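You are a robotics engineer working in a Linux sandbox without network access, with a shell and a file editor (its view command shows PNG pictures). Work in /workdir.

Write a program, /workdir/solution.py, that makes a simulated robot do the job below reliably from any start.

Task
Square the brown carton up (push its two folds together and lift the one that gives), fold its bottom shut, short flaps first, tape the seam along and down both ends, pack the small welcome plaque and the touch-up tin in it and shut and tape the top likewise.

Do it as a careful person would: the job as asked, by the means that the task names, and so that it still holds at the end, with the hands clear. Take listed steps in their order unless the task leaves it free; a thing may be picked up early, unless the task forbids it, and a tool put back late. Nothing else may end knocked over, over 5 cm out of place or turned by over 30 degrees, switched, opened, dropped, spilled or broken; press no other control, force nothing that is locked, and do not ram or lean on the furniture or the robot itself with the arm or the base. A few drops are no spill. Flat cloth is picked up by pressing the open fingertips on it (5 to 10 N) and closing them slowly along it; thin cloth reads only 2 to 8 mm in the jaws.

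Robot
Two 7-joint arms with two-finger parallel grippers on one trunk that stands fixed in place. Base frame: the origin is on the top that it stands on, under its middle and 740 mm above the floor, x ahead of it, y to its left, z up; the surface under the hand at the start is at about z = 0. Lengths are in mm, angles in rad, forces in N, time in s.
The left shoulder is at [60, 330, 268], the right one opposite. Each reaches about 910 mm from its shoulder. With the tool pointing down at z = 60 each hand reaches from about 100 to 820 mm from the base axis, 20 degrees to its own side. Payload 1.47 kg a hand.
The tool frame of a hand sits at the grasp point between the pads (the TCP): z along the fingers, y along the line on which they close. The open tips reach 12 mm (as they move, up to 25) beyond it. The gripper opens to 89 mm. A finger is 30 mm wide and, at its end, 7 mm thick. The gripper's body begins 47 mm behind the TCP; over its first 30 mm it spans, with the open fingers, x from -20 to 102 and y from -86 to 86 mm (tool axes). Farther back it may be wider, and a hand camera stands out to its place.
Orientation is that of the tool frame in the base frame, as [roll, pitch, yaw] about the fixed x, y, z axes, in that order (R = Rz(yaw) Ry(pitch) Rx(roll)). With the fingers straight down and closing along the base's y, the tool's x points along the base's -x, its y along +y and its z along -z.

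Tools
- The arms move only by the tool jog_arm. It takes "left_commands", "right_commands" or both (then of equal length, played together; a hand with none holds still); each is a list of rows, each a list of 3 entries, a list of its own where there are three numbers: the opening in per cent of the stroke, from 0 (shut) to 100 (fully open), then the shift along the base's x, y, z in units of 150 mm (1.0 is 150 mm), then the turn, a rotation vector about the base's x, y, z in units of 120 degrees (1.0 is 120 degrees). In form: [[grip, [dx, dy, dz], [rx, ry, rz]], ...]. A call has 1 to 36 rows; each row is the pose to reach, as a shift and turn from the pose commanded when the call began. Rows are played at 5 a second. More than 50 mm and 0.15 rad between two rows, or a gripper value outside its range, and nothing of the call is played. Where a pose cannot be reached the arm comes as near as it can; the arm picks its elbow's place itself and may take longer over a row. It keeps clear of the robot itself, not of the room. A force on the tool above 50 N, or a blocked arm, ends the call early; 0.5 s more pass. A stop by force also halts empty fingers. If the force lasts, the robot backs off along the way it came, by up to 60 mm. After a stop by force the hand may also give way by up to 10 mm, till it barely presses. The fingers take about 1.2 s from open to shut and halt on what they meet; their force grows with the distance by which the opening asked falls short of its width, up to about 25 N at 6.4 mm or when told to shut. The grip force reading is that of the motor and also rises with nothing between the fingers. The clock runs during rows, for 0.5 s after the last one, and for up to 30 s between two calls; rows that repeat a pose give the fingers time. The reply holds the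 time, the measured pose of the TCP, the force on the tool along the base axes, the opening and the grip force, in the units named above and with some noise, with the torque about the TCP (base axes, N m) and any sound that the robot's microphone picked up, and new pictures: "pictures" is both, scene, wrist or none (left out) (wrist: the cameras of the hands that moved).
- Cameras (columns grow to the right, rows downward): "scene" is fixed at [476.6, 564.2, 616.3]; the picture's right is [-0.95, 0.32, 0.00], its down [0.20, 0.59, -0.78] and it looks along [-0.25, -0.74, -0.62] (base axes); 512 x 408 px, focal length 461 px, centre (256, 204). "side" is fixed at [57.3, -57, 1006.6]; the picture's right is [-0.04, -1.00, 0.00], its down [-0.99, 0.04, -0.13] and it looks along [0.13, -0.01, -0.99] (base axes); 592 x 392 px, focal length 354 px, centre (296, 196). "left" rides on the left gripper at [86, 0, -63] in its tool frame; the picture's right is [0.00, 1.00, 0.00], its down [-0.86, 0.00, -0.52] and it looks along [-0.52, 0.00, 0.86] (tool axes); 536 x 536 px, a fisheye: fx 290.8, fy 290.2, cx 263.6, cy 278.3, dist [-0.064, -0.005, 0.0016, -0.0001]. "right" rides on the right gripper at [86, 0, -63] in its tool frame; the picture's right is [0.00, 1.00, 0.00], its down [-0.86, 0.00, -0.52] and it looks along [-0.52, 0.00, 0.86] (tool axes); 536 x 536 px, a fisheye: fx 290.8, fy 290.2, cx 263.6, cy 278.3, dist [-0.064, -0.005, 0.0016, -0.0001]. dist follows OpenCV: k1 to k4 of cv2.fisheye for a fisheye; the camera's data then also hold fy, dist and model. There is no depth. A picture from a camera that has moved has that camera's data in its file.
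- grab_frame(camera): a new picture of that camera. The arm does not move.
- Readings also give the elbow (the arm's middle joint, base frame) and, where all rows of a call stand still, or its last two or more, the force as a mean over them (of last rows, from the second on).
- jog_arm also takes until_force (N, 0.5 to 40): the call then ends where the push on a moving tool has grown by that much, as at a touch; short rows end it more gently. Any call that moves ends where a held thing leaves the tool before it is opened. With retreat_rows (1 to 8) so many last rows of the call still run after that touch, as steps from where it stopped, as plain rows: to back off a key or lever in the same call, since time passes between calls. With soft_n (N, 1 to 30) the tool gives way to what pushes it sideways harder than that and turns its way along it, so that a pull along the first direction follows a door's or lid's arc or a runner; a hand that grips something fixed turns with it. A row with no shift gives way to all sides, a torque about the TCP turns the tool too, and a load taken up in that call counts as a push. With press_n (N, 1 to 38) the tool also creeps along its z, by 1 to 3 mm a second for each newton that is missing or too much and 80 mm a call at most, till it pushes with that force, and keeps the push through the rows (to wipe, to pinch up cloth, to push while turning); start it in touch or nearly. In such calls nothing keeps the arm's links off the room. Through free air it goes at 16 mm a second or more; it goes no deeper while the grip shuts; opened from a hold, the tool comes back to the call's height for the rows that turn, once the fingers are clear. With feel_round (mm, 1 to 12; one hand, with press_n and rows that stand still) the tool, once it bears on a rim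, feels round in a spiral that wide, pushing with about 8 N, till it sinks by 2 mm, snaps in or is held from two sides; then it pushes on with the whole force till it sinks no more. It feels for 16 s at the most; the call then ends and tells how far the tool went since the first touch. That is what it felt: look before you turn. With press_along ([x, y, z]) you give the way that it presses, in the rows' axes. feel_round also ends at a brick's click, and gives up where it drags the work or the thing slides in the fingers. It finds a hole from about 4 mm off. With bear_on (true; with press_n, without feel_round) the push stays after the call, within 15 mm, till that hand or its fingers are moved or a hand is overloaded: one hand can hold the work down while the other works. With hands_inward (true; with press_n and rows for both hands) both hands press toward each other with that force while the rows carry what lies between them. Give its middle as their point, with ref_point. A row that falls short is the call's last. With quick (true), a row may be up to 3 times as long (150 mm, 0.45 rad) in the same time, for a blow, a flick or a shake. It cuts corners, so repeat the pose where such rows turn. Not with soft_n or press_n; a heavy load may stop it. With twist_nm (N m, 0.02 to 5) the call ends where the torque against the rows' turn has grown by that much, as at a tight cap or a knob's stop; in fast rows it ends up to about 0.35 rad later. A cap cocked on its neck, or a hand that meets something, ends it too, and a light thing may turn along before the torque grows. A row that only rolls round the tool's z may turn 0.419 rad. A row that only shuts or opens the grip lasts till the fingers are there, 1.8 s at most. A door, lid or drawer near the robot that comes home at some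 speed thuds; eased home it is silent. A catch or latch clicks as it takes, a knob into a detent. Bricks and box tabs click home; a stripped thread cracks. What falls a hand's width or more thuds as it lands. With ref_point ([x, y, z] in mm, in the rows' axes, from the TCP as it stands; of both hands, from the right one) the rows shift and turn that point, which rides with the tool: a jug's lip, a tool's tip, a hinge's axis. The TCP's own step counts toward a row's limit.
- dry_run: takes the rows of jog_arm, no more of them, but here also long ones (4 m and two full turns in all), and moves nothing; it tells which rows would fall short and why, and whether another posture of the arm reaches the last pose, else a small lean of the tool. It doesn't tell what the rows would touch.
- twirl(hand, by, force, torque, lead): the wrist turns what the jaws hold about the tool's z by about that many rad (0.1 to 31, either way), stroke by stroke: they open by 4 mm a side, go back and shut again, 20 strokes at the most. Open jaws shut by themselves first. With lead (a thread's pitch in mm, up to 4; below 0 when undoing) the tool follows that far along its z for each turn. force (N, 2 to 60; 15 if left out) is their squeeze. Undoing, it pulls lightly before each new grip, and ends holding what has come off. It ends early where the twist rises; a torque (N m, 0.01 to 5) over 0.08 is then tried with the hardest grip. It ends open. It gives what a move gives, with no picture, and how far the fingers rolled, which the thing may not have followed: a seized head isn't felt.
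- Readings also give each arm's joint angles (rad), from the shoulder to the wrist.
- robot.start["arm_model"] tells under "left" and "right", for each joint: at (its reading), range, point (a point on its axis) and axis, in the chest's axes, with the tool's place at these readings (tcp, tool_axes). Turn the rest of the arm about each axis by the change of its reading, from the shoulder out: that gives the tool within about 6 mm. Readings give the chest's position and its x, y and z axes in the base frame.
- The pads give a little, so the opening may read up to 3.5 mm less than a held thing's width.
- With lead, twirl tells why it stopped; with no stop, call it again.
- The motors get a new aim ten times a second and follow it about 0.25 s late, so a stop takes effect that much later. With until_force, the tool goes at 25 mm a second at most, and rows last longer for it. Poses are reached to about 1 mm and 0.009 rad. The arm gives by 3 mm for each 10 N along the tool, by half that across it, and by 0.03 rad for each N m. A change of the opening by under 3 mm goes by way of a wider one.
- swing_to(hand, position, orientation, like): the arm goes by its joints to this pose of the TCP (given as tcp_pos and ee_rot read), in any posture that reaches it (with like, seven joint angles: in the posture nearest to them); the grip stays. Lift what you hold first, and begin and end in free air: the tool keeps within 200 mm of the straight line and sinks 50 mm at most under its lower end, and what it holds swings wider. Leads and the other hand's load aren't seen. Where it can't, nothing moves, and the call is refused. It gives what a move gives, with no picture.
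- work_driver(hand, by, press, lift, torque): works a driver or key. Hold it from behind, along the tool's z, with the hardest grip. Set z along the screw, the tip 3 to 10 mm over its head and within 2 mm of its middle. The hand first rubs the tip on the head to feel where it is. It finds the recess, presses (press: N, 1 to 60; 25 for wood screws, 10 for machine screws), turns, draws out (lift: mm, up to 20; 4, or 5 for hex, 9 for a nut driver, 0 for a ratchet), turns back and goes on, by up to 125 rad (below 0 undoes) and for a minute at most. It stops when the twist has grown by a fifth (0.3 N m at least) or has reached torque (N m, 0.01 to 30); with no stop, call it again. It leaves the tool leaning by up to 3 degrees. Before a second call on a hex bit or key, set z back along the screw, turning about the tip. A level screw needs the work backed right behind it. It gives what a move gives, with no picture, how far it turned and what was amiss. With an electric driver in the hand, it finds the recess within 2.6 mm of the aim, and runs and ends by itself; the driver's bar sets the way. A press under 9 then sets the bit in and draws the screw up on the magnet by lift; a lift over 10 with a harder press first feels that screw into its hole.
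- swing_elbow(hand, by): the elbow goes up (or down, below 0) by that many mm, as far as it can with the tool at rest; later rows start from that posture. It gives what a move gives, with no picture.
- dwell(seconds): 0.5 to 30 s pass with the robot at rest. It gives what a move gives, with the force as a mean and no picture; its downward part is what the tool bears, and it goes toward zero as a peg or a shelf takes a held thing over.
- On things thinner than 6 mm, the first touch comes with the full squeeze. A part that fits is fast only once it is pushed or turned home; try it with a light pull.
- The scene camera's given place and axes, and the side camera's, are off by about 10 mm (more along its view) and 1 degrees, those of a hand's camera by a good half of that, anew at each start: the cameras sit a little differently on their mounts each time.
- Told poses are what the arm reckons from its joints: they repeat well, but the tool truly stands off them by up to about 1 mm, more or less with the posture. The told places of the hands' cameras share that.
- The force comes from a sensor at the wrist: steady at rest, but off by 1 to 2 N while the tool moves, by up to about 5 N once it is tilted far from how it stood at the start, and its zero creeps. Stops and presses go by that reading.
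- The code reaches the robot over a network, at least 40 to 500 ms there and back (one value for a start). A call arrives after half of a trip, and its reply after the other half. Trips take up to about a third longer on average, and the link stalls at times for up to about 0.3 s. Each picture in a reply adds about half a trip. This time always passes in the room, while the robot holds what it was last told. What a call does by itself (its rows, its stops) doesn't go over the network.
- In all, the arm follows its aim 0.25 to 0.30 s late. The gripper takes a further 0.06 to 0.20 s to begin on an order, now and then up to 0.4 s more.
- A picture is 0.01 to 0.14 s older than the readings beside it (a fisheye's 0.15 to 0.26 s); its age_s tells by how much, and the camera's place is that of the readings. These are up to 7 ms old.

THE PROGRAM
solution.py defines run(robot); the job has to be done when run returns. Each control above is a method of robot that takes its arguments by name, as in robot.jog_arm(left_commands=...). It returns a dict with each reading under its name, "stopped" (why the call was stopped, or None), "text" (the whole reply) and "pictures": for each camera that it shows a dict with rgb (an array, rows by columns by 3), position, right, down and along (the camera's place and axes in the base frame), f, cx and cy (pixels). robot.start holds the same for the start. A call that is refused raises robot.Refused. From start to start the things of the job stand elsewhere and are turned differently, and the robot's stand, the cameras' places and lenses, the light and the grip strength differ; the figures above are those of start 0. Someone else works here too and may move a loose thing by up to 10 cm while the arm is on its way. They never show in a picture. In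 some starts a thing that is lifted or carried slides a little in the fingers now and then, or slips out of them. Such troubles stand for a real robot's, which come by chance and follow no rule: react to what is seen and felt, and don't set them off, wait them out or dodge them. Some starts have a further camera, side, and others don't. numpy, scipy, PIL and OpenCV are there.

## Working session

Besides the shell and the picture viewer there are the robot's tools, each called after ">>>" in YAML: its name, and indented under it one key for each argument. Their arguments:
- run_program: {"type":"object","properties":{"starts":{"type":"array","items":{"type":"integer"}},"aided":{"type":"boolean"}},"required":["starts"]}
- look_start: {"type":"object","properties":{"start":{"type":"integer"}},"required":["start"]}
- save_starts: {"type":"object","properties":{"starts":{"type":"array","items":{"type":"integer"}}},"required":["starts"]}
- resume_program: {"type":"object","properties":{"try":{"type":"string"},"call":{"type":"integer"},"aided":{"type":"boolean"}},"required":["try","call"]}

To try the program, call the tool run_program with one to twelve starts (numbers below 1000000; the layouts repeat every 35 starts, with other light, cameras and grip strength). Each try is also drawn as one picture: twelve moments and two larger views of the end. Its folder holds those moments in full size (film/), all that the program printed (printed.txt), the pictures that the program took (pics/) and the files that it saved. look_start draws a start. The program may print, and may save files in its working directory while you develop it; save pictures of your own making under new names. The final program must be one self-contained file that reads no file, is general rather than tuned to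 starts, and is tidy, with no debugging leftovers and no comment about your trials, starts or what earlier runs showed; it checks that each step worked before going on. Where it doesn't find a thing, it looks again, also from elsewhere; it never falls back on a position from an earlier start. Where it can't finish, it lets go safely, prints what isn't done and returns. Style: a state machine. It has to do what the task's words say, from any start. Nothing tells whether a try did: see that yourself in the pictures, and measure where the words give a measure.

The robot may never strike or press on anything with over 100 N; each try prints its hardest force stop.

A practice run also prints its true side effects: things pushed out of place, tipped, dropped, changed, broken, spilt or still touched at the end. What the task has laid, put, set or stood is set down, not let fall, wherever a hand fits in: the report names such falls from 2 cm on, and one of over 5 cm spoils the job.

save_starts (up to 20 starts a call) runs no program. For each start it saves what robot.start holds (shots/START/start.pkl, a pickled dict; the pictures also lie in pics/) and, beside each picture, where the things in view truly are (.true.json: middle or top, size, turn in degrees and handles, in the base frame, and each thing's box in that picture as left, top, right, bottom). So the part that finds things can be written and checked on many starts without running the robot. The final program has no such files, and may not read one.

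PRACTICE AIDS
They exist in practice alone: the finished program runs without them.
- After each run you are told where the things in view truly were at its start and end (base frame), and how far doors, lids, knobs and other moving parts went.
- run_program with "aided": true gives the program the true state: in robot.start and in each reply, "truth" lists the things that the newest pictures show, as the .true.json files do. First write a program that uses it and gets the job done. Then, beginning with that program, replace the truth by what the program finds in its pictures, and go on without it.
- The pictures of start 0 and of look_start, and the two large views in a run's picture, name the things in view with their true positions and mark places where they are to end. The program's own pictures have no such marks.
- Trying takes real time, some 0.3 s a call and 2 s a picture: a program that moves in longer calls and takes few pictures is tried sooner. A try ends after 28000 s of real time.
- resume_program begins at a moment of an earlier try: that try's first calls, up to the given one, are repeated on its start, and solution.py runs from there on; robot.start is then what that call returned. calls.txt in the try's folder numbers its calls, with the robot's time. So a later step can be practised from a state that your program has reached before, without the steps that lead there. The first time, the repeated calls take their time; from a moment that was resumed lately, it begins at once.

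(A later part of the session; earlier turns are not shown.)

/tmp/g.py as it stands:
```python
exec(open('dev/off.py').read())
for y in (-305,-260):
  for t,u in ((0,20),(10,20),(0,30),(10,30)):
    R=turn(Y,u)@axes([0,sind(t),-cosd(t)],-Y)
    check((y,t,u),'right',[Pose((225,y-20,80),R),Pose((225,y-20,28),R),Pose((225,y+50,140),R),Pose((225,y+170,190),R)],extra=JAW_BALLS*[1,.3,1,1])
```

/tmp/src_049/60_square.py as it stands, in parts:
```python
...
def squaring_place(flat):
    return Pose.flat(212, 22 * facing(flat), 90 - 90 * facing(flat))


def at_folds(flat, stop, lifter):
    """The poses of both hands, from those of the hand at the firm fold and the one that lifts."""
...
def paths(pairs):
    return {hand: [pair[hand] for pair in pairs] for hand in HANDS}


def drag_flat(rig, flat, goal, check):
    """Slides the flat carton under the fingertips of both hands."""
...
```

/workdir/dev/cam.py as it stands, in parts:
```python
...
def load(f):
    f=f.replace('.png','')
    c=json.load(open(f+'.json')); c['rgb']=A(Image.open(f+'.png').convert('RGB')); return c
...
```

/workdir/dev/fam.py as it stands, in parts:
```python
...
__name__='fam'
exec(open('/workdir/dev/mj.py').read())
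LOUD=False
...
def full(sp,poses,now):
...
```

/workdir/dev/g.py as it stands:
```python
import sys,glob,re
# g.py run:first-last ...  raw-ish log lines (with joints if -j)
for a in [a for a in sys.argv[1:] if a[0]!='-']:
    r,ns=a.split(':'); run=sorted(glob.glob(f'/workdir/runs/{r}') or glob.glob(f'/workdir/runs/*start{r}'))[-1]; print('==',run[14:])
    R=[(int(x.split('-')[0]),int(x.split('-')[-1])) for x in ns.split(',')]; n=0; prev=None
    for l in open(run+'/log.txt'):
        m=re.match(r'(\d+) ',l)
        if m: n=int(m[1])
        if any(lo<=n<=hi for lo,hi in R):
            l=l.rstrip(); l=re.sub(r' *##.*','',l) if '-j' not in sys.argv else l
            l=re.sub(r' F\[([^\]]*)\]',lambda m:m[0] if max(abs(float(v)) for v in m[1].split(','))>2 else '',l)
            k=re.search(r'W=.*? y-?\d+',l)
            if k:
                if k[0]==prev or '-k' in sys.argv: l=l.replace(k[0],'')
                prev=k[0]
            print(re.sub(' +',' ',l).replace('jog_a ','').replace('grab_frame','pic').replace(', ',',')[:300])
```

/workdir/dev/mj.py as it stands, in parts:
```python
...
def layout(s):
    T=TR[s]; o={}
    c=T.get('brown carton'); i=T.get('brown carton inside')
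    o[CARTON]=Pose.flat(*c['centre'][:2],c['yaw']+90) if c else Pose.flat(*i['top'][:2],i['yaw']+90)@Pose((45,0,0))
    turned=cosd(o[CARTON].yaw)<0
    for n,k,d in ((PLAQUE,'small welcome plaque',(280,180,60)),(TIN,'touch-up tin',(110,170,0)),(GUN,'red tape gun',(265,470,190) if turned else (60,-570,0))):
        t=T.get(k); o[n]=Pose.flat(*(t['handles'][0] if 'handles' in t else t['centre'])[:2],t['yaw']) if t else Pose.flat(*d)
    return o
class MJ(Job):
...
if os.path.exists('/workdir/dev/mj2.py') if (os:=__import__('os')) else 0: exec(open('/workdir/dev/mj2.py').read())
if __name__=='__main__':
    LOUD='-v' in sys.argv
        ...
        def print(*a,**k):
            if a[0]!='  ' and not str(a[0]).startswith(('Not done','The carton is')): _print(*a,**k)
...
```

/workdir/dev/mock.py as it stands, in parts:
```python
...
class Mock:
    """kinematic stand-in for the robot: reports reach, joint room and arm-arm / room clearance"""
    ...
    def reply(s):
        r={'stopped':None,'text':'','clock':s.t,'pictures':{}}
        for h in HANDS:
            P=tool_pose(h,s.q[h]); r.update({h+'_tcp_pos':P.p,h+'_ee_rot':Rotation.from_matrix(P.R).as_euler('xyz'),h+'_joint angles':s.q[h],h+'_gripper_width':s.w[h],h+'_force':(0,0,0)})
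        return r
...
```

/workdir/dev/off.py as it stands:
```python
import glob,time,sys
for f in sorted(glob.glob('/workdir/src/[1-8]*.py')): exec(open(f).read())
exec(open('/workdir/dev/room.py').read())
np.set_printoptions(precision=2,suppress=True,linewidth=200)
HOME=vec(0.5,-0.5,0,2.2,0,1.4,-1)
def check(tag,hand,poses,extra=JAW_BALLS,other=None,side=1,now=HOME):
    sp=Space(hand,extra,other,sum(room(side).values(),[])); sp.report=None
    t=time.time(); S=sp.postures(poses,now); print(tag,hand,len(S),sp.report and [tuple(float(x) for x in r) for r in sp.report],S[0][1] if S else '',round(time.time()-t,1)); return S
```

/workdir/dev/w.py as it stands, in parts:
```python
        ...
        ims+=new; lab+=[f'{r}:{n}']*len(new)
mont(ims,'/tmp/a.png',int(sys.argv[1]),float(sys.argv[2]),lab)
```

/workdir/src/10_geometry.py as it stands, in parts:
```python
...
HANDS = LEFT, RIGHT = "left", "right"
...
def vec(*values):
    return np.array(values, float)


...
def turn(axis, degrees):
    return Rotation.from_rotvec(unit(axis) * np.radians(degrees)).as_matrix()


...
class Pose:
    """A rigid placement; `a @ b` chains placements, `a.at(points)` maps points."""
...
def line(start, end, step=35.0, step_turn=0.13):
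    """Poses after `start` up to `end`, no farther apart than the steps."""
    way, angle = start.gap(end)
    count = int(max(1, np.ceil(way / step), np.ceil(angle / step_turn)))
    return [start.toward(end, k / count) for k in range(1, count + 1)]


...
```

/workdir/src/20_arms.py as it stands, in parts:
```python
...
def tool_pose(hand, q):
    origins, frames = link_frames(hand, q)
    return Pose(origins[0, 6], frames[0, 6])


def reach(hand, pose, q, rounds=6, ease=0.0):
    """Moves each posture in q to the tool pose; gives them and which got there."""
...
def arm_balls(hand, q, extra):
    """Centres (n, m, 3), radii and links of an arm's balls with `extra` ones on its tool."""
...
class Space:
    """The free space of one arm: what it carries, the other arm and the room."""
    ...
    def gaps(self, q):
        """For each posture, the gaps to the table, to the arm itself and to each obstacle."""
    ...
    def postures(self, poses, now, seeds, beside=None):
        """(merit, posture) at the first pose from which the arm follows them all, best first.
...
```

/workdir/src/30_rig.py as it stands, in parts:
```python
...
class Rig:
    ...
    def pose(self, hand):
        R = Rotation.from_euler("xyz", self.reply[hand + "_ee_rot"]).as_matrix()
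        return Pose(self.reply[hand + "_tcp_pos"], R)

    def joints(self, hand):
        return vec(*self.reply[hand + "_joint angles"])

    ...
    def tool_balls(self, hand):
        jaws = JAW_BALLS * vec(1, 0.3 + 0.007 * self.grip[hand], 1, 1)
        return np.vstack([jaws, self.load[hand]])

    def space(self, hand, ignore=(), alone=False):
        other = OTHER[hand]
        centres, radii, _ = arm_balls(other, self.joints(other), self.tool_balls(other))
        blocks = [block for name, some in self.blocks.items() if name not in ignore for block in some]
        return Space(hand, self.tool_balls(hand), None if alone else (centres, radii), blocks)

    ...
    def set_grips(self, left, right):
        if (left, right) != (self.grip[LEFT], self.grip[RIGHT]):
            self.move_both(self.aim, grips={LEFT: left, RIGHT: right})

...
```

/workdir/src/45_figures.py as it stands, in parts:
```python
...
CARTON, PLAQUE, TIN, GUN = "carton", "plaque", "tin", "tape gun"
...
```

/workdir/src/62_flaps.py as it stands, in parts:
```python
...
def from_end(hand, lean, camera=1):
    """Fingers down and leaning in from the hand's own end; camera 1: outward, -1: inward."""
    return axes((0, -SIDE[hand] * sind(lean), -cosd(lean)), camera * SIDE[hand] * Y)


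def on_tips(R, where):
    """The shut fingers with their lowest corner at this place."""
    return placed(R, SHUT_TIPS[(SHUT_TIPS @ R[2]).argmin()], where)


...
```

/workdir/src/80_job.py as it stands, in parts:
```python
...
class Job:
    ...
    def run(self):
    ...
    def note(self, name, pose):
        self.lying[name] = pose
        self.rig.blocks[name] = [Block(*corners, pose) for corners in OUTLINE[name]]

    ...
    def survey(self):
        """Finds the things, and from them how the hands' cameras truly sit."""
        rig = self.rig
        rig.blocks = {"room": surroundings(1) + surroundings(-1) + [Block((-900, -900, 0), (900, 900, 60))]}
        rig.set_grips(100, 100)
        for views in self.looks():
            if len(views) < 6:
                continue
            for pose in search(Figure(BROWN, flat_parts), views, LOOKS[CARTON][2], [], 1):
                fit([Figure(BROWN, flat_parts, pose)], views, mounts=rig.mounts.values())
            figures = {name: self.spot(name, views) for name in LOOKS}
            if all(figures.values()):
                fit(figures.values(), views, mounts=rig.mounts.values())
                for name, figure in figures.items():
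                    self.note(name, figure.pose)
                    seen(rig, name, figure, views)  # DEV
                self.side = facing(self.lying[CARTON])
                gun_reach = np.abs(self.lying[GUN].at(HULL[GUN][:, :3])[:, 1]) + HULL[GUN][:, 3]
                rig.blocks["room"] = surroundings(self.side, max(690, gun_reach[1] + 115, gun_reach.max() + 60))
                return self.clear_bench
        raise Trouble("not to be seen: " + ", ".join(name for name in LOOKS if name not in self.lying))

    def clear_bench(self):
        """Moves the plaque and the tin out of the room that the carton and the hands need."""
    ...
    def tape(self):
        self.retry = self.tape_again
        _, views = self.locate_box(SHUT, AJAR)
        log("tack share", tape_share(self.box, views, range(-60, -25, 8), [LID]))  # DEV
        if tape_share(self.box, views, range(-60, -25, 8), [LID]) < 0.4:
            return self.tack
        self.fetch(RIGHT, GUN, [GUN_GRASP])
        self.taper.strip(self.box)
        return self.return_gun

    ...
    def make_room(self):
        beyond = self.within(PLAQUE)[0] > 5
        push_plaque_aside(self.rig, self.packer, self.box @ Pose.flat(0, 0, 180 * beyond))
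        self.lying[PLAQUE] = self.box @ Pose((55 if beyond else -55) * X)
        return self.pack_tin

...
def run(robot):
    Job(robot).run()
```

```bash
cd /workdir && python3 dev/g.py 1058:168-206 | cut -c1-230; python3 dev/g.py 1058:350-372 | cut -c1-200
```

```text
== 053_start1058
168 dwell 321.1 L[260,150,399] w89 R[63,-531,131] w48 W=90 bB=30 fB=39 lB=86 rB=86 K[206,-35,137] p90 r0 y-2
169 pic right
SEE tape gun [ 30. -533. 3.] match 0.90/126 1 err [ 2. -0.7] 0.1
170 322.2 R[66,-530,96] w48 
171 325.4 R[65,-531,31] w48 
172 327.0 R[66,-531,31] w22 
173 dwell 328.0 L[260,150,399] w89 R[66,-531,31] w22 
174 pic right
SEE hub [-1. 1. 2.] match 1.00/83 1
175 330.4 R[66,-531,130] F[1.0,0.0,-4.3] w22 
176 331.9 L[260,150,400] w89 
177 swing 334.8 L[309,102,416] w89 
178 swing 337.6 L[206,46,298] w89 
179 341.9 L[207,45,213] F[-2.2,-0.8,13.4] w90 W=88 bB=84 fB=68 lB=89 rB=90 bT=4 K[229,-29,136] p90 r0 y-7
180 342.7 L[207,45,211] F[-2.7,-1.6,14.5] w91 W=88 bB=86 fB=70 lB=89 rB=90 bT=5 fT=-3 K[232,-29,136] p90 r0 y-7
181 343.5 L[207,45,210] F[-2.0,-2.5,15.1] w92 W=88 bB=86 fB=72 lB=89 rB=90 bT=5 fT=-3 K[232,-29,136] p90 r0 y-7
182 344.3 L[207,45,210] F[-1.9,-2.5,15.6] w91 W=88 bB=87 fB=73 lB=89 rB=90 bT=5 fT=-3 K[232,-29,136] p90 r0 y-7
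183 345.1 L[207,45,209] F[-1.8,-2.2,15.8] w91 W=88 bB=87 fB=75 lB=90 rB=90 bT=5 fT=-3 K[232,-29,136] p90 r0 y-7
184 swing 347.7 L[207,45,209] F[-2.2,-2.2,15.6] w91 R[191,-420,308] F[0.6,0.1,-4.2] w22 W=88 bB=88 fB=75 lB=90 rB=90 bT=5 fT=-3 K[232,-29,136] p90 r0 y-7
185 swing 349.3 L[207,45,209] F[-2.4,-2.0,15.7] w91 R[258,-458,469] F[0.5,0.0,-4.4] w22 
186 swing 350.8 L[206,45,209] F[-2.2,-2.8,15.1] w91 R[202,-149,463] F[0.8,0.1,-4.3] w22 W=88 bB=88 fB=76 lB=90 rB=90 bT=5 fT=-3 K[232,-29,136] p90 r0 y-7
187 dwell 351.9 L[206,45,209] F[-2.6,-2.1,15.3] w91 
188 pic right
SEE hub [ 0. 2. -1.] match 1.00/80 1
SLID [ 1.7 -0. -12.19] (np.float64(2.231754977612273),np.float64(0.06255037455668619))
189 swing 353.0 L[206,45,209] F[-2.7,-2.1,15.3] w91 R[202,-151,465] F[0.2,-0.1,-4.4] w22 W=88 bB=88 fB=76 lB=90 rB=90 bT=5 fT=-3 K[232,-29,136] p90 r-0 y-7
190 dwell 354.0 L[206,45,209] F[-2.6,-2.0,15.3] w91 
191 pic right
SEE hub [ 0. 3. -1.] match 1.00/80 1
SLID [0.45 0. 0.25] (np.float64(2.6501721409015895),np.float64(0.05813984950404808))
192 355.6 L[207,45,207] F[-1.6,-2.4,11.8] w91 R[202,-151,394] F[-0.1,0.4,-2.8] w22 W=88 bB=89 fB=80 lB=90 rB=90 bT=5 fT=-3 K[232,-29,136] p90 r-0 y-7
193 356.7 L[206,46,205] F[-0.7,-2.5,8.0] w90 R[202,-151,384] w22 W=88 bB=90 fB=90 lB=90 rB=90 bT=5 fT=-3 K[232,-29,136] p90 r0 y-7
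194 357.7 L[206,46,205] F[-0.8,-2.5,7.6] w90 R[203,-152,382] F[0.1,-1.2,5.7] w22 
195 360.3 L[206,46,205] F[-1.6,-1.8,8.5] w90 R[200,-206,382] F[0.2,1.3,3.3] w22 W=88 bB=90 fB=90 lB=90 rB=90 bT=5 K[232,-29,136] p90 r0 y-7
196 361.1 L[206,46,205] F[-1.6,-2.1,8.4] w90 R[201,-206,381] F[-0.1,-0.7,7.7] w22 
197 363.5 L[206,45,206] F[-2.7,-1.0,11.5] w91 R[199,-241,487] F[0.1,0.2,-4.0] w22 W=88 bB=89 fB=83 lB=90 rB=90 bT=5 fT=-3 K[232,-29,136] p90 r0 y-7
198 364.9 L[206,47,228] w89 W=88 bB=75 fB=52 lB=89 rB=89 bT=3 K[229,-28,136] p90 r0 y-7 !! stopped in row 5 (left hand): the held thing left the tool; the commanded pose is now the measured one
199 366.5 L[206,47,291] w89 W=88 bB=53 fB=52 lB=89 rB=89 K[224,-28,137] p90 r0 y-6
TROUBLE no tape came off the gun
STATE tack
200 swing 368.6 R[7,-538,350] F[0.3,-0.2,-4.2] w22 
201 swing 370.3 R[94,-561,130] F[0.9,0.2,-4.3] w22 
202 371.3 R[94,-560,101] F[0.9,0.3,-4.1] w22 
203 375.8 R[94,-560,31] F[1.1,0.1,-3.3] w22 !! stopped in row 19 (right hand): touch
204 377.0 R[94,-560,31] w43 
205 378.6 R[93,-560,132] w43 
206 swing 379.7 L[205,46,362] w89 
== 053_start1058
350 628.2 L[260,150,400] w78 W=90 bB=90 fB=90 lB=90 rB=90 K[244,0,53] p-90 r0 y0
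351 swing 630.9 L[517,323,261] w78 
352 swing 632.1 L[560,255,126] w78 
353 dwell 633.2 L[560,255,126] w78 R[261,-150,400] w44 
354 pic left
SEE plaque [560. 255. 180.] match 0.96/115 1 err [0.8 0. ] -0.4
355 634.4 L[560,255,90] w78 W=90 bB=90 fB=90 lB=90 K[244,0,53] p-90 r-0 y0
356 637.6 L[560,255,28] F[-1.5,1.1,3.6] w78 
357 639.6 L[560,256,26] F[-0.9,0.4,2.5] w0 
358 641.6 L[560,255,26] w89 
359 643.6 L[560,255,126] w89 
TROUBLE the fingers do not get round the plaque
360 645.0 L[560,255,166] w89 
361 650.6 L[560,255,290] w89 W=90 bB=90 fB=90 K[244,0,53] p-90 r0 y0
STATE pack_plaque
362 swing 653.4 L[260,150,400] w89 W=90 bB=90 fB=90 lB=90 K[244,0,53] p-90 r-0 y0
363 dwell 654.4 L[260,150,400] w89 R[261,-150,400] w44 
364 pic left
365 pic right
SEE box [244. -1. 0. 1. 0. 1. 2.] match 0.90/249 2 err [ 0.5 -1.2] 0.1
366 655.9 L[260,150,400] w77 W=90 bB=90 fB=90 lB=90 rB=90 K[244,0,53] p-90 r0 y0
367 swing 658.8 L[549,277,174] w77 
368 swing 659.8 L[560,255,126] w77 
369 dwell 660.8 L[560,255,126] w77 R[261,-150,400] w44 
370 pic left
SEE plaque [530. 172. 1.] match 0.94/87 1 err [ 2.6 -2.3] 0.3
TROUBLE the left hand cannot move the plaque
371 663.9 L[560,255,166] w77 W=90 bB=90 fB=90 lB=90 K[244,0,53] p-90 r-0 y0
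372 669.4 L[559,255,290] w77 W=90 bB=90 fB=90 K[244,0,53] p-90 r0 y0
STATE pack_plaque
```

```bash
cd /workdir && python3 dev/g.py -j 1057:62-78 | cut -c1-260; python3 dev/g.py -j 1053:20-36 | cut -c1-260;  cat dev/mock.py
```

```text
== 053_start1057
62 130.2 L[410,275,44] w51 W=2 K[136,-168,7] p0 r0 y-22 !! stopped in row 19 (left hand): touch ## [1.705,-1.499,-1.51,2.534,-1.482,1.55,-2.044] [-0.08,0.02,0.0]
63 131.5 L[410,275,44] w71 ## [1.705,-1.499,-1.51,2.534,-1.482,1.55,-2.044] [-0.04,0.05,0.0]
64 133.2 L[410,275,145] w71 ## [1.724,-1.436,-1.216,2.459,-1.211,1.684,-2.056] [-0.02,-0.01,0.0]
STATE centre_carton
65 swing 139.0 L[260,150,400] w71 ## [0.756,-0.887,-0.175,2.325,0.173,1.463,2.203] [-0.04,0.04,-0.02]
66 swing 144.9 R[260,-150,400] w89 W=2 K[136,-168,7] p-0 r0 y-22 ## [0.244,-0.866,0.087,2.304,0.431,1.576,1.902] [-0.06,-0.04,-0.02]
67 dwell 146.2 L[260,150,400] w71 R[260,-150,400] w89 ## [0.756,-0.887,-0.175,2.325,0.173,1.463,2.201] [0.244,-0.866,0.086,2.302,0.431,1.576,1.902] [0.02,0.02,-0.01] [-0.08,-0.02,-0.01]
68 pic left
69 pic right
SEE carton [168. -89. -22.] match 0.99/183 2 err [-0.3 0.4] -0.2
70 149.0 L[260,150,400] w0 R[260,-150,400] w0 ## [0.756,-0.888,-0.175,2.327,0.173,1.463,2.201] [0.244,-0.866,0.087,2.304,0.431,1.576,1.902] [-0.03,-0.01,0.01] [-0.08,-0.01,-0.01]
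71 swing 150.9 L[235,-16,110] w0 W=2 K[136,-168,7] p0 r0 y-22 ## [0.712,-0.082,0.241,2.527,0.567,0.752,1.731] [0.0,0.06,-0.02]
TROUBLE the right arm finds no way to [ 190. -161. 113.]
72 152.6 L[242,-10,148] w0 ## [0.688,-0.171,0.222,2.492,0.524,0.876,1.766] [-0.04,0.06,-0.01]
73 158.5 L[242,-9,278] w0 ## [0.649,-0.339,0.201,2.262,0.445,1.258,1.899] [-0.07,0.0,0.01]
STATE centre_carton
74 swing 160.1 L[260,150,400] w0 W=2 K[136,-168,7] p-0 r0 y-22 ## [0.517,-0.864,-0.054,2.316,0.304,1.504,2.058] [-0.02,0.06,-0.02]
75 dwell 161.4 L[260,150,400] w0 R[260,-150,400] w0 ## [0.518,-0.859,-0.052,2.314,0.302,1.508,2.056] [0.244,-0.866,0.087,2.304,0.431,1.576,1.902] [-0.08,0.05,-0.02] [-0.08,-0.01,-0.01]
76 pic left
77 pic right
SEE carton [168. -89. -22.] match 1.00/183 2 err [-0.2 0.4] -0.2
78 swing 163.9 L[235,-16,109] w0 W=2 K[136,-168,7] p0 r0 y-22 ## [0.555,-0.08,0.398,2.524,0.585,0.759,1.716] [-0.08,0.03,0.01]
TROUBLE the right arm finds no way to [ 190. -161. 113.]
== 053_start1053
20 46.2 L[313,176,95] w77 W=2 K[168,-158,7] p-0 r0 y-16 ## [0.478,-0.281,-0.131,2.761,0.424,0.801,-2.147] [0.0,0.06,-0.03]
21 49.6 L[313,176,30] w77 ## [0.538,-0.045,-0.141,2.775,0.637,0.583,-2.351] [-0.02,0.05,-0.01]
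22 51.7 L[313,176,30] w52 ## [0.538,-0.045,-0.141,2.775,0.639,0.583,-2.353] [0.15,-0.07,0.04]
23 53.8 L[313,176,129] w52 ## [0.456,-0.38,-0.124,2.728,0.368,0.92,-2.082] [-0.01,0.05,-0.02]
24 swing 57.0 L[341,481,186] w52 ## [0.456,-0.7,-1.042,2.499,-0.274,1.164,-1.714] [-0.02,0.03,-0.02]
25 swing 59.1 L[545,330,129] w52 ## [0.239,0.105,-0.332,2.283,0.564,0.665,-1.492] [0.0,0.01,0.0]
26 swing 61.3 L[551,328,164] w52 ## [1.204,-0.077,-1.23,2.381,0.162,0.473,-0.574] [0.02,0.0,0.0]
27 swing_to REFUSED it found no way there; nothing moved ## left [1.70917891147714,0.3284627009500778,-1.7426447533919445,2.3363635291635845,0.6649814606976476,0.6006198416767912,-0.604181354294758]
ROWS left [ 1.2 -0.08 -1.23 2.38 0.16 0.47 -0.57] [ 1.71 0.33 -1.74 2.34 0.66 0.6 -0.6 ]
27 63.5 L[554,330,182] w52 ## [1.133,-0.141,-1.141,2.37,-0.173,0.49,0.0] [0.03,0.0,0.0]
DEVIATES left [ 1.2 -0.08 -1.23 2.38 0.16 0.47 -0.57] [ 1.71 0.33 -1.74 2.34 0.66 0.6 -0.6 ] [ 1.13 -0.14 -1.14 2.37 -0.17 0.49 0. ]
28 swing_to REFUSED it found no way there; nothing moved ## left [1.8074622735077788,0.26207124738137516,-1.8492123015038926,2.348631368269784,0.524909081836286,0.5698878362248228,-0.4692243595429687]
ROWS left [ 1.13 -0.14 -1.14 2.37 -0.17 0.49 0. ] [ 1.81 0.26 -1.85 2.35 0.52 0.57 -0.47]
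28 65.8 L[553,340,188] w52 ## [1.155,-0.188,-1.178,2.361,-0.284,0.524,0.115] [0.0,0.01,-0.01]
DEVIATES left [ 1.13 -0.14 -1.14 2.37 -0.17 0.49 0. ] [ 1.81 0.26 -1.85 2.35 0.52 0.57 -0.47] [ 1.16 -0.19 -1.18 2.36 -0.28 0.52 0.12]
29 swing 68.4 L[546,300,207] w52 ## [-0.131,-0.129,0.194,2.368,0.023,0.553,0.023] [0.03,-0.01,0.01]
30 swing 70.2 L[541,277,218] w52 ## [-0.803,-0.248,0.902,2.356,0.279,0.606,-0.091] [-0.02,0.01,-0.01]
31 swing 71.7 L[535,254,226] w52 ## [-1.189,-0.623,1.244,2.304,0.791,0.822,-0.387] [-0.01,0.01,-0.01]
32 swing 73.2 L[552,256,130] w52 ## [-1.515,-0.677,1.653,2.318,1.087,0.663,-0.578] [-0.02,0.01,-0.02]
33 74.3 L[553,255,100] w52 ## [-1.6,-0.682,1.78,2.323,1.171,0.597,-0.635] [0.0,-0.02,-0.01]
34 79.1 L[553,255,30] w52 !! stopped in row 19 (left hand): touch ## [-1.798,-0.768,2.051,2.285,1.442,0.497,-0.82] [0.04,-0.07,0.04]
35 80.7 L[552,255,30] w72 ## [-1.794,-0.766,2.049,2.29,1.443,0.496,-0.82] [0.0,0.0,-0.02]
36 82.5 L[552,255,130] w72 ## [-1.506,-0.663,1.655,2.327,1.084,0.642,-0.574] [0.01,0.02,-0.01]
exec(open('/workdir/dev/off.py').read())
def log(*a): print(*a)
class Mock:
    """kinematic stand-in for the robot: reports reach, joint room and arm-arm / room clearance"""
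    class Refused(Exception): pass
    def __init__(s,qL=(0.222,0.339,0.459,1.562,-0.154,1.281,-2.44),qR=(1.23,-0.92,-0.674,2.244,-0.522,1.679,-2.424),quiet=True):
        s.q={'left':vec(*qL),'right':vec(*qR)}; s.w={h:88.8 for h in HANDS}; s.t=0; s.n=0; s.rig=None; s.quiet=quiet; s.start=s.reply()
    def reply(s):
        r={'stopped':None,'text':'','clock':s.t,'pictures':{}}
        for h in HANDS:
            P=tool_pose(h,s.q[h]); r.update({h+'_tcp_pos':P.p,h+'_ee_rot':Rotation.from_matrix(P.R).as_euler('xyz'),h+'_joint angles':s.q[h],h+'_gripper_width':s.w[h],h+'_force':(0,0,0)})
        return r
    def jog_arm(s,**kw):
        s.n+=1; hs=[h for h in HANDS if h+'_commands' in kw]; P0={h:tool_pose(h,s.q[h]) for h in hs}; worst={h:[9,999,999,True] for h in hs}
        for k in range(len(kw[hs[0]+'_commands'])):
            s.t+=.2
            for h in hs:
                g,d,r=kw[h+'_commands'][k]; s.w[h]=g*.888
                q,ok=reach(h,Pose(P0[h].p+150*vec(*d),Rotation.from_rotvec(np.radians(120)*vec(*r)).as_matrix()@P0[h].R),s.q[h],12); s.q[h]=q[0]; worst[h][3]&=ok[0]
            for h in hs:
                w=worst[h]; w[0]=min(w[0],joint_room(s.q[h])); sp=s.rig.space(h,['carton','box','low',PLAQUE,TIN,GUN],True); w[1]=min(w[1],sp.clearance(s.q[h])[0])
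                c,r,_=arm_balls(h,s.q[h],s.rig.tool_balls(h)); w[2]=min(w[2],ball_gaps(c,r,*arm_balls(OTHER[h],s.q[OTHER[h]],s.rig.tool_balls(OTHER[h]))[:2])[0])
        s.t+=1
        for h,w in worst.items():
            if not s.quiet or w[0]<.15 or w[1]<10 or w[2]<15 or not w[3]:
                import traceback; fr=[f for f in traceback.extract_stack() if f.name not in('play','move','move_both','shift','jog_arm','set_grip','<module>')]
                print('  ',s.n,'/'.join(f'{f.name}:{f.lineno}' for f in fr[-2:]),h,tool_pose(h,s.q[h]).p.round(),'room %.2f clear %.0f arms %.0f'%tuple(w[:3]),'' if w[3] else 'UNREACHED')
        return s.reply()
    def swing_to(s,hand,like,**kw): s.n+=1; s.t+=2.5; s.q[hand]=vec(*like); s.sw=getattr(s,'sw',0)+1; s.hi=getattr(s,'hi',[])+[round(kw['position'][2])]*(len(s.rig.load[hand])>0); return s.reply()
    def dwell(s,seconds): s.t+=seconds; return s.reply()
def mock_rig(**kw):
    m=Mock(**kw); rig=Rig(m); m.rig=rig; rig.blocks=room(); rig.picture=lambda c:None; return rig
_post=Space.postures
def _p(s,poses,now,seeds=40,beside=None):
    s.report=None; r=_post(s,poses,now,seeds,beside)
    if not r and LOUD:
        print("   no posture",s.hand,s.report and [tuple(map(float,r)) for r in s.report])
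        for k,p in enumerate(poses):
            s.report=None; _post(s,[p],now,60); a=s.report; o=s.other; s.other=None; s.report=None; _post(s,[p],now,60); print('     ',k,p.p.round(),a and tuple(map(float,a[0][:2])),'alone',s.report and tuple(map(float,s.report[0][:2]))); s.other=o
    return r
Space.postures=_p; LOUD=True
```

```bash
cd /workdir && export OMP_NUM_THREADS=1 && python3 dev/g.py -k 1058:140-179 | cut -c1-200 | grep -v pic; python3 - <<'E'
import pickle,numpy as np
t=pickle.load(open('dev/truth.pkl','rb'))
for k in range(35):
    l=t[k].get('carton leaflet')
    if l:
        c=np.array(l['centre']); y=np.radians(l['yaw']+180); s=l['size']
        e=c[:2]+s[0]/2*np.array([np.cos(y),np.sin(y)])
        print(k,c,s,l['yaw'],'left end',e.round())
E
```

```text
== 053_start1058
140 271.9 R[281,-1,247] w0 
141 272.9 L[272,107,218] w14 
142 274.7 L[272,173,218] w14 
143 277.5 R[291,-2,301] w0 
STATE tack
144 swing 278.6 L[277,223,266] w14 
145 swing 281.8 L[260,150,400] w14 
146 swing 283.2 R[260,-150,400] w0 
147 dwell 284.3 L[260,150,400] w14 R[260,-150,400] w0 
SEE box [254. 46. 3. 86. 86. 49. 40.] match 0.48/401 2 err [ 3. -58.7] -0.0
SEE box [251. 104. 3. 86. 86. 30. 40.] match 0.89/411 2 err [-0.2 -0.4] -0.1
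150 289.5 L[260,150,400] w89 R[260,-150,400] w89 
151 swing 291.2 L[292,294,409] w89 
152 swing 292.4 L[242,282,221] w89 
153 swing 294.0 R[262,-74,222] w89 
154 297.4 L[243,272,152] w89 R[262,-64,152] w89 
155 299.2 L[245,246,152] F[-0.8,6.7,-0.2] w89 R[261,-38,152] F[1.3,-6.5,0.0] w89 
156 304.2 L[212,107,152] F[0.5,6.4,0.2] w89 R[202,-177,152] F[0.4,-5.6,-0.8] w89 
157 305.6 L[213,132,152] w89 R[200,-203,152] w89 
158 306.8 L[213,143,222] w89 R[200,-213,222] w89 
159 swing 308.9 L[260,150,399] w89 
160 swing 309.9 R[200,-213,292] w89 
161 swing 311.1 R[260,-150,400] w89 
162 dwell 312.1 L[260,150,399] w89 R[260,-151,400] w89 
SEE box [204. -38. -2. 86. 86. 29. 39.] match 0.88/411 2 err [-1.7 -2.5] -0.1
165 314.2 R[260,-151,400] w48 
166 swing 316.9 R[235,-487,265] w48 
167 swing 320.0 R[63,-531,131] w48 
168 dwell 321.1 L[260,150,399] w89 R[63,-531,131] w48 
SEE tape gun [ 30. -533. 3.] match 0.90/126 1 err [ 2. -0.7] 0.1
170 322.2 R[66,-530,96] w48 
171 325.4 R[65,-531,31] w48 
172 327.0 R[66,-531,31] w22 
173 dwell 328.0 L[260,150,399] w89 R[66,-531,31] w22 
SEE hub [-1. 1. 2.] match 1.00/83 1
175 330.4 R[66,-531,130] F[1.0,0.0,-4.3] w22 
176 331.9 L[260,150,400] w89 
177 swing 334.8 L[309,102,416] w89 
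178 swing 337.6 L[206,46,298] w89 
179 341.9 L[207,45,213] F[-2.2,-0.8,13.4] w90 
0 [ 548. -206.  133.] [420.0, 193.0, 265.0] -102.0 left end [592.  -1.]
1 [ 557. -153.  133.] [420.0, 193.0, 265.0] -93.0 left end [568.  57.]
2 [ 481. -179.  133.] [420.0, 193.0, 265.0] -84.0 left end [459.  30.]
3 [ 484. -251.  133.] [420.0, 193.0, 265.0] -84.0 left end [462. -42.]
4 [ 511. -161.  133.] [420.0, 193.0, 265.0] -83.0 left end [485.  47.]
5 [ 488. -222.  133.] [420.0, 193.0, 265.0] -90.0 left end [488. -12.]
6 [ 535. -193.  133.] [420.0, 193.0, 265.0] -83.0 left end [509.  15.]
7 [562. -68. 133.] [420.0, 193.0, 265.0] -92.0 left end [569. 142.]
8 [ 526. -237.  133.] [420.0, 193.0, 265.0] -81.0 left end [493. -30.]
9 [ 502. -168.  133.] [420.0, 193.0, 265.0] -82.0 left end [473.  40.]
10 [ 498. -159.  133.] [420.0, 193.0, 265.0] -88.0 left end [491.  51.]
11 [ 544. -231.  133.] [420.0, 193.0, 265.0] -107.0 left end [605. -30.]
12 [ 488. -222.  133.] [420.0, 193.0, 265.0] -90.0 left end [488. -12.]
13 [ 495. -140.  133.] [420.0, 193.0, 265.0] -89.0 left end [491.  70.]
14 [ 509. -139.  133.] [420.0, 193.0, 265.0] -78.0 left end [465.  66.]
15 [ 467. -226.  133.] [420.0, 193.0, 265.0] -101.0 left end [507. -20.]
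17 [577. -84. 133.] [420.0, 193.0, 265.0] -86.0 left end [562. 125.]
18 [ 488. -222.  133.] [420.0, 193.0, 265.0] -90.0 left end [488. -12.]
19 [ 488. -172.  133.] [420.0, 193.0, 265.0] -90.0 left end [488.  38.]
20 [ 529. -155.  133.] [420.0, 193.0, 265.0] -99.0 left end [562.  52.]
21 [ 548. -173.  133.] [420.0, 193.0, 265.0] -97.0 left end [574.  35.]
22 [565. -51. 133.] [420.0, 193.0, 265.0] -95.0 left end [583. 158.]
23 [ 517. -150.  133.] [420.0, 193.0, 265.0] -90.0 left end [517.  60.]
24 [ 507. -150.  133.] [420.0, 193.0, 265.0] -108.0 left end [572.  50.]
25 [ 502. -255.  133.] [420.0, 193.0, 265.0] -79.0 left end [462. -49.]
26 [552. -96. 133.] [420.0, 193.0, 265.0] -73.0 left end [491. 105.]
28 [ 481. -139.  133.] [420.0, 193.0, 265.0] -80.0 left end [445.  68.]
29 [ 524. -184.  133.] [420.0, 193.0, 265.0] -87.0 left end [513.  26.]
30 [ 535. -193.  133.] [420.0, 193.0, 265.0] -90.0 left end [535.  17.]
31 [579. -23. 133.] [420.0, 193.0, 265.0] -79.0 left end [539. 183.]
32 [ 488. -222.  133.] [420.0, 193.0, 265.0] -90.0 left end [488. -12.]
33 [493. -98. 133.] [420.0, 193.0, 265.0] -106.0 left end [551. 104.]
34 [ 488. -222.  133.] [420.0, 193.0, 265.0] -90.0 left end [488. -12.]
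```

```bash
cd /workdir && export OMP_NUM_THREADS=1 && cat > dev/sweep.py <<'E'
import sys
src=open('/workdir/dev/mj.py').read().replace("if __name__=='__main__':","if 0:")
exec(src)
LOUD=False
_print=print
def print(*a,**k):
    if a[0]!='  ': _print(*a,**k)
gx,gy=np.meshgrid(np.arange(-400,700,10),np.arange(-700,700,10),indexing='ij')
H=np.full(gx.shape,999.)
_reply=Mock.reply
def mark(s):
    if s.rig is None or STATE in('survey','clear_bench','pack_plaque','pack_tin','return_gun'): return
    for h in HANDS:
        c,r,_=arm_balls(h,s.q[h],s.rig.tool_balls(h))
        for p,rr in zip(c[0],r):
            if p[2]-rr<120:
                d=rr**2-(gx-p[0])**2-(gy-p[1])**2
                np.minimum(H,np.where(d>0,p[2]-np.sqrt(np.maximum(d,0)),999),out=H)
_jr=joint_room
_jog=Mock.jog_arm
def jog(s,**kw):
    hs=[h for h in HANDS if h+'_commands' in kw]; P0={h:tool_pose(h,s.q[h]) for h in hs}; s.n+=1
    for k in range(len(kw[hs[0]+'_commands'])):
        for h in hs:
            g,d,r=kw[h+'_commands'][k]; s.w[h]=g*.888
            q,ok=reach(h,Pose(P0[h].p+150*vec(*d),Rotation.from_rotvec(np.radians(120)*vec(*r)).as_matrix()@P0[h].R),s.q[h],12); s.q[h]=q[0]
        mark(s)
    return s.reply()
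Mock.jog_arm=jog
for n in map(int,sys.argv[1:]):
    j=MJ(n,0); j.run()
im=cv2.applyColorMap(np.uint8(np.clip(H,0,100)*2.55),cv2.COLORMAP_JET)[::-1,::-1]
im=cv2.resize(im,None,fx=7,fy=7,interpolation=cv2.INTER_NEAREST)
for x in range(-400,700,100): r=int((690-x)/10*7+3); cv2.line(im,(0,r),(2000,r),(200,200,200),1); cv2.putText(im,str(x),(0,r),0,.4,(255,255,255))
for y in range(-600,700,100): c=int((690-y)/10*7+3); cv2.line(im,(c,0),(c,2000),(200,200,200),1); cv2.putText(im,str(y),(c,12),0,.4,(255,255,255))
cv2.imwrite('/tmp/a.png',im)
E
python3 dev/sweep.py 0 4
```

```text
The carton is packed and taped.
The carton is packed and taped.
```

View /tmp/a.png

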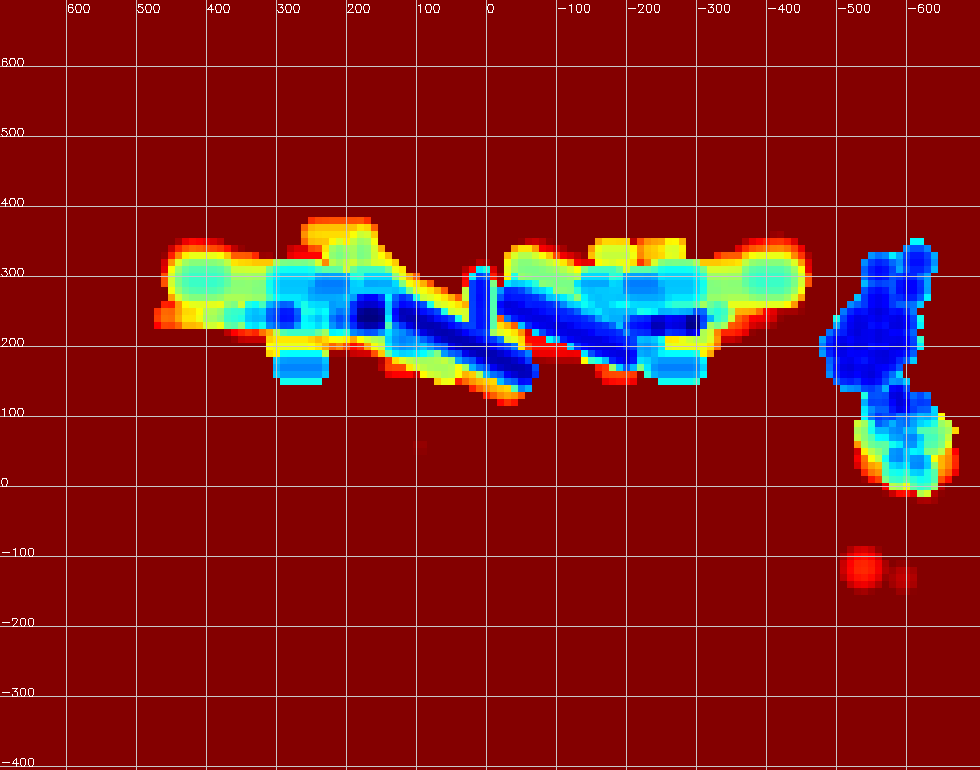

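```bash
cd /workdir && python3 dev/g.py 1058:128-147 | cut -c1-220 | grep -v pic; grep -h "SEE box" runs/053*/log.txt | awk '{print}' | cut -c1-120 | sort -t' ' -k1 | awk -F'match' '{print $2}' | awk '{split($1,a,"/"); if (a[1]<0.75) print}' | head -20
```

```text
== 053_start1058
128 238.2 L[330,107,252] w40 W=88 lB=76 rB=76 K[242,0,137] p90 r0 y-0
129 239.8 L[330,107,252] w4 W=87 bB=-3 lB=76 rB=76 K[240,0,137] p90 r0 y-0
130 245.7 R[202,-2,193] F[0.7,0.7,2.5] w89 W=88 lB=93 rB=93 K[239,0,136] p90 r0 y-1
131 250.5 L[272,107,218] F[0.6,0.9,3.1] w4 W=88 bB=62 lB=93 rB=93 K[239,0,136] p90 r0 y-1
132 251.9 R[202,-2,324] w89 W=88 bB=62 lB=87 rB=89 K[239,0,136] p90 r-0 y-1
133 253.9 R[202,-2,324] w0 
134 swing 255.3 R[202,-2,394] w0 
135 swing 260.4 R[221,-102,370] w0 W=88 bB=62 lB=87 rB=89 K[239,0,137] p90 r-0 y-1
136 swing 262.0 R[127,0,321] w0 W=88 bB=62 lB=87 rB=89 K[240,0,137] p90 r-0 y-1
137 263.0 R[127,0,272] w0 W=88 bB=62 lB=87 rB=89 K[240,0,136] p90 r-0 y-1
138 267.1 R[198,0,251] F[-3.3,-1.9,5.4] w0 W=88 bB=62 fB=52 lB=89 rB=89 K[244,0,136] p90 r-0 y1
139 270.5 R[292,-2,301] w0 W=88 bB=62 fB=42 lB=88 rB=89 fT=3 K[240,-1,136] p90 r-0 y-1
140 271.9 R[281,-1,247] w0 W=88 bB=62 fB=42 lB=88 rB=89 K[240,-1,136] p90 r-0 y-1
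141 272.9 L[272,107,218] w14 W=88 bB=57 fB=42 lB=88 rB=89 K[239,-1,136] p90 r-0 y-0
142 274.7 L[272,173,218] w14 W=90 bB=51 fB=42 lB=87 rB=88 K[221,44,141] p90 r-2 y-2
143 277.5 R[291,-2,301] w0 W=90 bB=46 fB=41 lB=87 rB=87 K[214,42,136] p90 r-0 y-2
STATE tack
144 swing 278.6 L[277,223,266] w14 W=90 bB=32 fB=40 lB=86 rB=86 K[237,97,152] p79 r1 y-3
145 swing 281.8 L[260,150,400] w14 W=90 bB=30 fB=40 lB=87 rB=86 K[251,104,137] p90 r0 y3
146 swing 283.2 R[260,-150,400] w0 
147 dwell 284.3 L[260,150,400] w14 R[260,-150,400] w0 
 0.67/342 2 err [-3.2 -1.1] -0.1
 0.71/312 2 err [-3.1  0.3] -0.2
 0.71/314 2 err [-3.4  0.6] -0.1
 0.71/340 2 err [-2.8 -0.8] -0.1
 0.73/319 2 err [-1.9  0.7] -0.1
 0.72/307 2 err [-2.5 -0.8] 0.2
 0.73/313 2 err [-1.3 -1.1] 0.2
 0.48/401 2 err [  3.  -58.7] -0.0
```

```bash
cd /workdir && for f in runs/053*/log.txt runs/049*/log.txt; do grep -E "jog_a.* L\[[0-9]+,1[0-9][0-9],[0-9]+\] F\S+ w14 " $f | cut -c1-130 | sed 's/##.*//' | awk '{printf "%s %s %s %s | ", $4,$5,$8,$(NF-3)} END {print ""}'; done
```

```text
L[270,110,218] F[3.8,1.8,1.6] bB=57 K[238,1,136] | L[270,176,217] F[3.4,1.7,0.0] bB=46 K[220,21,136] | L[275,108,134] F[4.6,1.7,1.0] bB=90 K[244,0,53] | L[274,174,133] F[3.7,1.6,0.1] bB=90 K[243,2,53] | 
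L[272,115,218] F[0.1,0.7,1.9] bB=58 K[238,7,136] | L[274,181,218] F[-0.1,0.0,0.3] bB=46 K[221,36,136] | L[273,108,133] F[0.9,0.8,1.4] bB=90 p-90 | L[272,174,133] F[0.4,0.5,0.9] bB=90 K[242,1,53] | 
L[273,110,218] F[-0.3,0.1,0.8] bB=57 K[240,2,136] | L[274,175,218] F[-0.5,0.2,0.0] bB=53 K[230,11,136] | L[277,106,133] F[-0.4,0.8,0.1] bB=90 K[248,-1,52] | L[277,172,133] F[-0.8,0.4,-0.3] bB=90 K[248,-1,52] | 
L[272,104,217] F[0.5,0.2,1.0] bB=58 K[239,-5,136] | L[272,170,218] F[0.3,0.3,-0.1] bB=45 K[221,26,136] | L[275,110,133] F[0.8,1.1,0.8] bB=90 K[243,2,53] | L[273,176,133] F[0.0,0.9,-0.4] bB=90 p-90 | 
L[271,113,218] F[0.5,-0.1,0.7] bB=58 K[240,4,136] | L[271,180,218] F[0.5,0.0,0.0] bB=45 K[220,28,136] | L[276,110,133] F[0.9,-0.3,0.6] bB=90 K[245,1,53] | L[276,176,133] F[0.1,-0.3,-0.2] bB=90 K[244,2,53] | 
L[273,114,218] F[1.1,0.3,0.7] bB=58 K[239,6,136] | L[275,181,218] F[0.8,-0.3,-0.1] bB=45 K[221,32,136] | L[275,110,133] F[1.8,0.9,0.9] bB=90 K[245,0,52] | L[275,176,133] F[1.5,0.3,-0.3] bB=90 p-90 | 
L[274,113,218] F[1.3,0.4,-3.5] bB=58 K[242,5,136] | L[275,179,217] F[0.7,0.3,-4.3] bB=52 K[232,15,136] | L[276,105,133] F[0.8,0.2,-3.3] bB=90 p-90 | L[276,171,133] F[0.5,0.2,-4.1] bB=90 K[246,-1,53] | 

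L[272,107,218] F[0.9,0.9,1.4] bB=57 K[239,-1,136] | L[272,173,218] F[1.0,-0.1,1.9] bB=51 K[221,44,141] | 
L[271,109,218] F[-0.0,-0.2,1.5] bB=58 K[240,1,136] | L[271,175,218] F[-0.4,-0.5,0.7] bB=54 K[234,6,136] | L[276,106,134] F[-0.2,-0.0,1.1] bB=90 K[246,-2,53] | L[275,172,134] F[-0.8,-0.3,0.5] bB=90 K[246,-1,53] | 
L[271,110,218] F[-1.3,0.6,0.8] bB=57 K[240,2,136] | L[271,176,217] F[-1.8,0.6,-0.4] bB=51 K[228,12,136] | L[277,105,133] F[-1.1,0.5,0.7] bB=90 K[246,-2,53] | L[276,171,134] F[-1.3,0.5,-0.1] bB=90 K[245,-1,53] | 
L[274,115,218] F[-1.3,-0.9,-1.4] bB=59 K[244,8,136] | L[275,181,217] F[-1.4,-1.2,-1.7] bB=59 K[244,8,136] | L[277,108,133] F[-1.2,-0.9,-1.3] bB=90 K[251,-1,52] | L[277,175,133] F[-1.7,-1.2,-1.9] bB=90 K[251,-1,52] | 
L[270,115,218] F[-1.0,-0.2,2.3] bB=58 K[239,6,136] | L[271,181,218] F[-0.9,-0.2,2.0] bB=57 K[238,7,136] | L[275,109,133] F[-0.8,-0.2,2.4] bB=90 p-90 | L[275,175,133] F[-1.2,-0.5,2.0] bB=90 K[245,0,53] | 
L[271,109,218] F[0.4,0.1,1.6] bB=58 K[238,2,136] | L[272,176,217] F[0.4,-0.5,0.5] bB=46 K[221,35,136] | L[274,106,133] F[0.6,0.3,1.1] bB=90 p-90 | L[274,173,133] F[-0.2,-0.3,0.4] bB=90 K[243,0,53] | 

L[271,111,218] F[0.4,-0.4,1.0] bB=57 K[237,2,136] | L[272,176,217] F[0.3,-0.8,0.0] bB=44 K[217,36,137] | 
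L[273,113,218] F[0.3,-0.1,0.6] bB=58 K[240,6,136] | L[274,179,218] F[-0.1,-0.2,0.2] bB=55 K[236,9,136] | L[275,106,133] F[0.6,0.2,0.9] bB=90 p-90 | L[274,172,133] F[-0.1,-0.1,0.2] bB=90 K[245,-1,53] | 
L[272,110,218] F[-0.1,-0.6,1.8] bB=58 K[240,2,136] | L[274,176,218] F[-0.3,-0.4,0.9] bB=55 K[234,6,136] | L[273,108,133] F[0.4,-0.7,2.1] bB=90 p-90 | L[273,175,133] F[0.0,-0.8,1.2] bB=90 p-90 | 
L[277,109,218] F[-0.4,-0.0,-0.1] bB=58 K[245,2,136] | L[278,175,218] F[-0.8,-0.1,-0.5] bB=57 K[242,3,136] | L[278,104,134] F[-0.8,-0.1,0.2] bB=90 K[249,-2,52] | L[278,170,134] F[-0.9,-0.4,0.0] bB=90 K[249,-2,52] | 
L[272,111,218] F[0.3,0.2,0.8] bB=58 K[244,1,136] | L[272,178,217] F[0.1,0.0,0.2] bB=58 K[243,2,136] | L[275,109,134] F[0.2,0.2,0.8] bB=90 K[246,0,53] | L[274,176,133] F[-0.3,-0.1,0.1] bB=90 p-90 | 
```

```bash
cd /workdir && export OMP_NUM_THREADS=1 && cat > /tmp/t.py <<'E'
import sys
src=open('/workdir/dev/mj.py').read().replace("if __name__=='__main__':","if 0:")
exec(src)
LOUD=True
j=MJ(7); j.survey(); j.clear_bench()
rig=j.rig; m=rig.robot
m.q['left']=vec(0.756,-0.888,-0.175,2.327,0.173,1.463,2.201); m.q['right']=vec(0.244,-0.866,0.087,2.304,0.431,1.576,1.902); rig.note(m.reply()); rig.aim={h:rig.pose(h) for h in HANDS}
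_way=Space.way
def way(s,a,b,r):
    w=_way(s,a,b,r); print(s.hand,b,'way',w and len(w),s.gaps(b).round()); return w
Space.way=way
flat=Pose.flat(168,-89,-22)
drag_flat(rig,flat,squaring_place(flat),lambda:0)
E
python3 /tmp/t.py; grep SEE runs/053_start1057/log.txt | head -8
```

```text
   no posture left [(1.21, -5.0, 0.06), (1.21, -5.0, 0.06)]
      0 [595. 255. 126.] (1.26, -5.0) alone (1.26, -5.0)
      1 [595. 255.  26.] (1.21, -5.0) alone (1.21, -5.0)
left [ 0.69 -0.08  0.27  2.53  0.57  0.75  1.73] way 1 [[ 85. 170. 162. 171. 268. 141. 208. 116. 439. 354. 649. 772. 112. 192.  71. 534. 454. 505. 246. 202. 138.]]
right [-0.03 -0.92  0.5   3.06  0.94  1.29  1.83] way 2 [[ 89.  31. 166. 188. 429. 154. 261. 165. 580. 405. 291. 418. 150. 230.  75. 289. 217. 277. 463. 438.  84.]]
   37 drag_flat:35/jog:71 right [ 191. -161.   51.] room 0.06 clear 7 arms 84 
   38 drag_flat:35/jog:71 right [ 190. -161.   33.] room 0.06 clear 3 arms 84 
   39 drag_flat:36/jog:71 right [262. -33.  33.] room 0.11 clear 9 arms 84 
SEE carton [168. -88. -22.] match 0.99/579 6 err [-0.1  0.8] 0.1
SEE tape gun [  73. -519.   -5.] match 0.97/124 6 err [1.3 1.8] 0.3
SEE plaque [320. 210.  68.] match 0.97/281 6 err [-0.8 -0.2] 0.2
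SEE tin [191. 158.  -0.] match 0.99/101 6 err [ 0.7 -0.3] 0.0
SEE carton [168. -88. -22.] match 1.00/578 6 err [-0.1  0.9] -0.0
SEE tape gun [  73. -519.   -5.] match 0.97/124 6 err [0.7 2.2] 0.3
SEE plaque [320. 210.  68.] match 0.97/281 6 err [-0.8 -0.1] 0.1
SEE tin [190. 158.  -0.] match 0.98/101 6 err [ 0.3 -0.1] 0.0
```

```bash
cd /workdir && export OMP_NUM_THREADS=1 && cat > /tmp/t.py <<'E'
import sys
src=open('/workdir/dev/mj.py').read().replace("if __name__=='__main__':","if 0:")
exec(src)
LOUD=False
j=MJ(7); j.survey()
rig=j.rig; rig.set_grips(0,0)
for n in (PLAQUE,TIN,GUN,CARTON): rig.blocks.pop(n)
flats=[layout(n)[CARTON] for n in range(35) if n not in(16,27)]
for fy,lean,x,y in ((24,18,42,-65),(28,12,42,-65),(32,12,42,-65),(32,18,42,-65),(28,6,42,-65),(36,12,42,-65)):
    res=[]
    for flat in flats:
        def hands(pose, lift=0):
            return at_folds(pose, on_tips(turn(Y, 10) @ from_end(LEFT, 18), (35, 100, 1 + lift)), on_tips(turn(Y, fy) @ from_end(RIGHT, lean), (x, y, 5.5 + lift)))
        c=paths([hands(flat,80),hands(flat),hands(squaring_place(flat))])
        sp=rig.space(RIGHT,alone=True); sp.postures(c[RIGHT],rig.joints(RIGHT),60,c[LEFT]); res.append(sp.report[0][:2])
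    res=np.array(res); print(fy,lean,np.sort(res[:,0])[:4],np.sort(res[:,1])[:4])
E
python3 /tmp/t.py
```

```text
24 18 [0.01 0.01 0.05 0.05] [ 8. 11. 12. 34.]
28 12 [0.16 0.16 0.16 0.2 ] [-21.  13.  25.  32.]
32 12 [0.2  0.21 0.23 0.25] [-28.   8.  20.  21.]
32 18 [0.14 0.14 0.19 0.19] [-8. 22. 22. 23.]
28 6 [0.22 0.22 0.22 0.24] [-46.  -9.   2.   8.]
36 12 [0.26 0.26 0.27 0.29] [-35.   4.  12.  13.]
```

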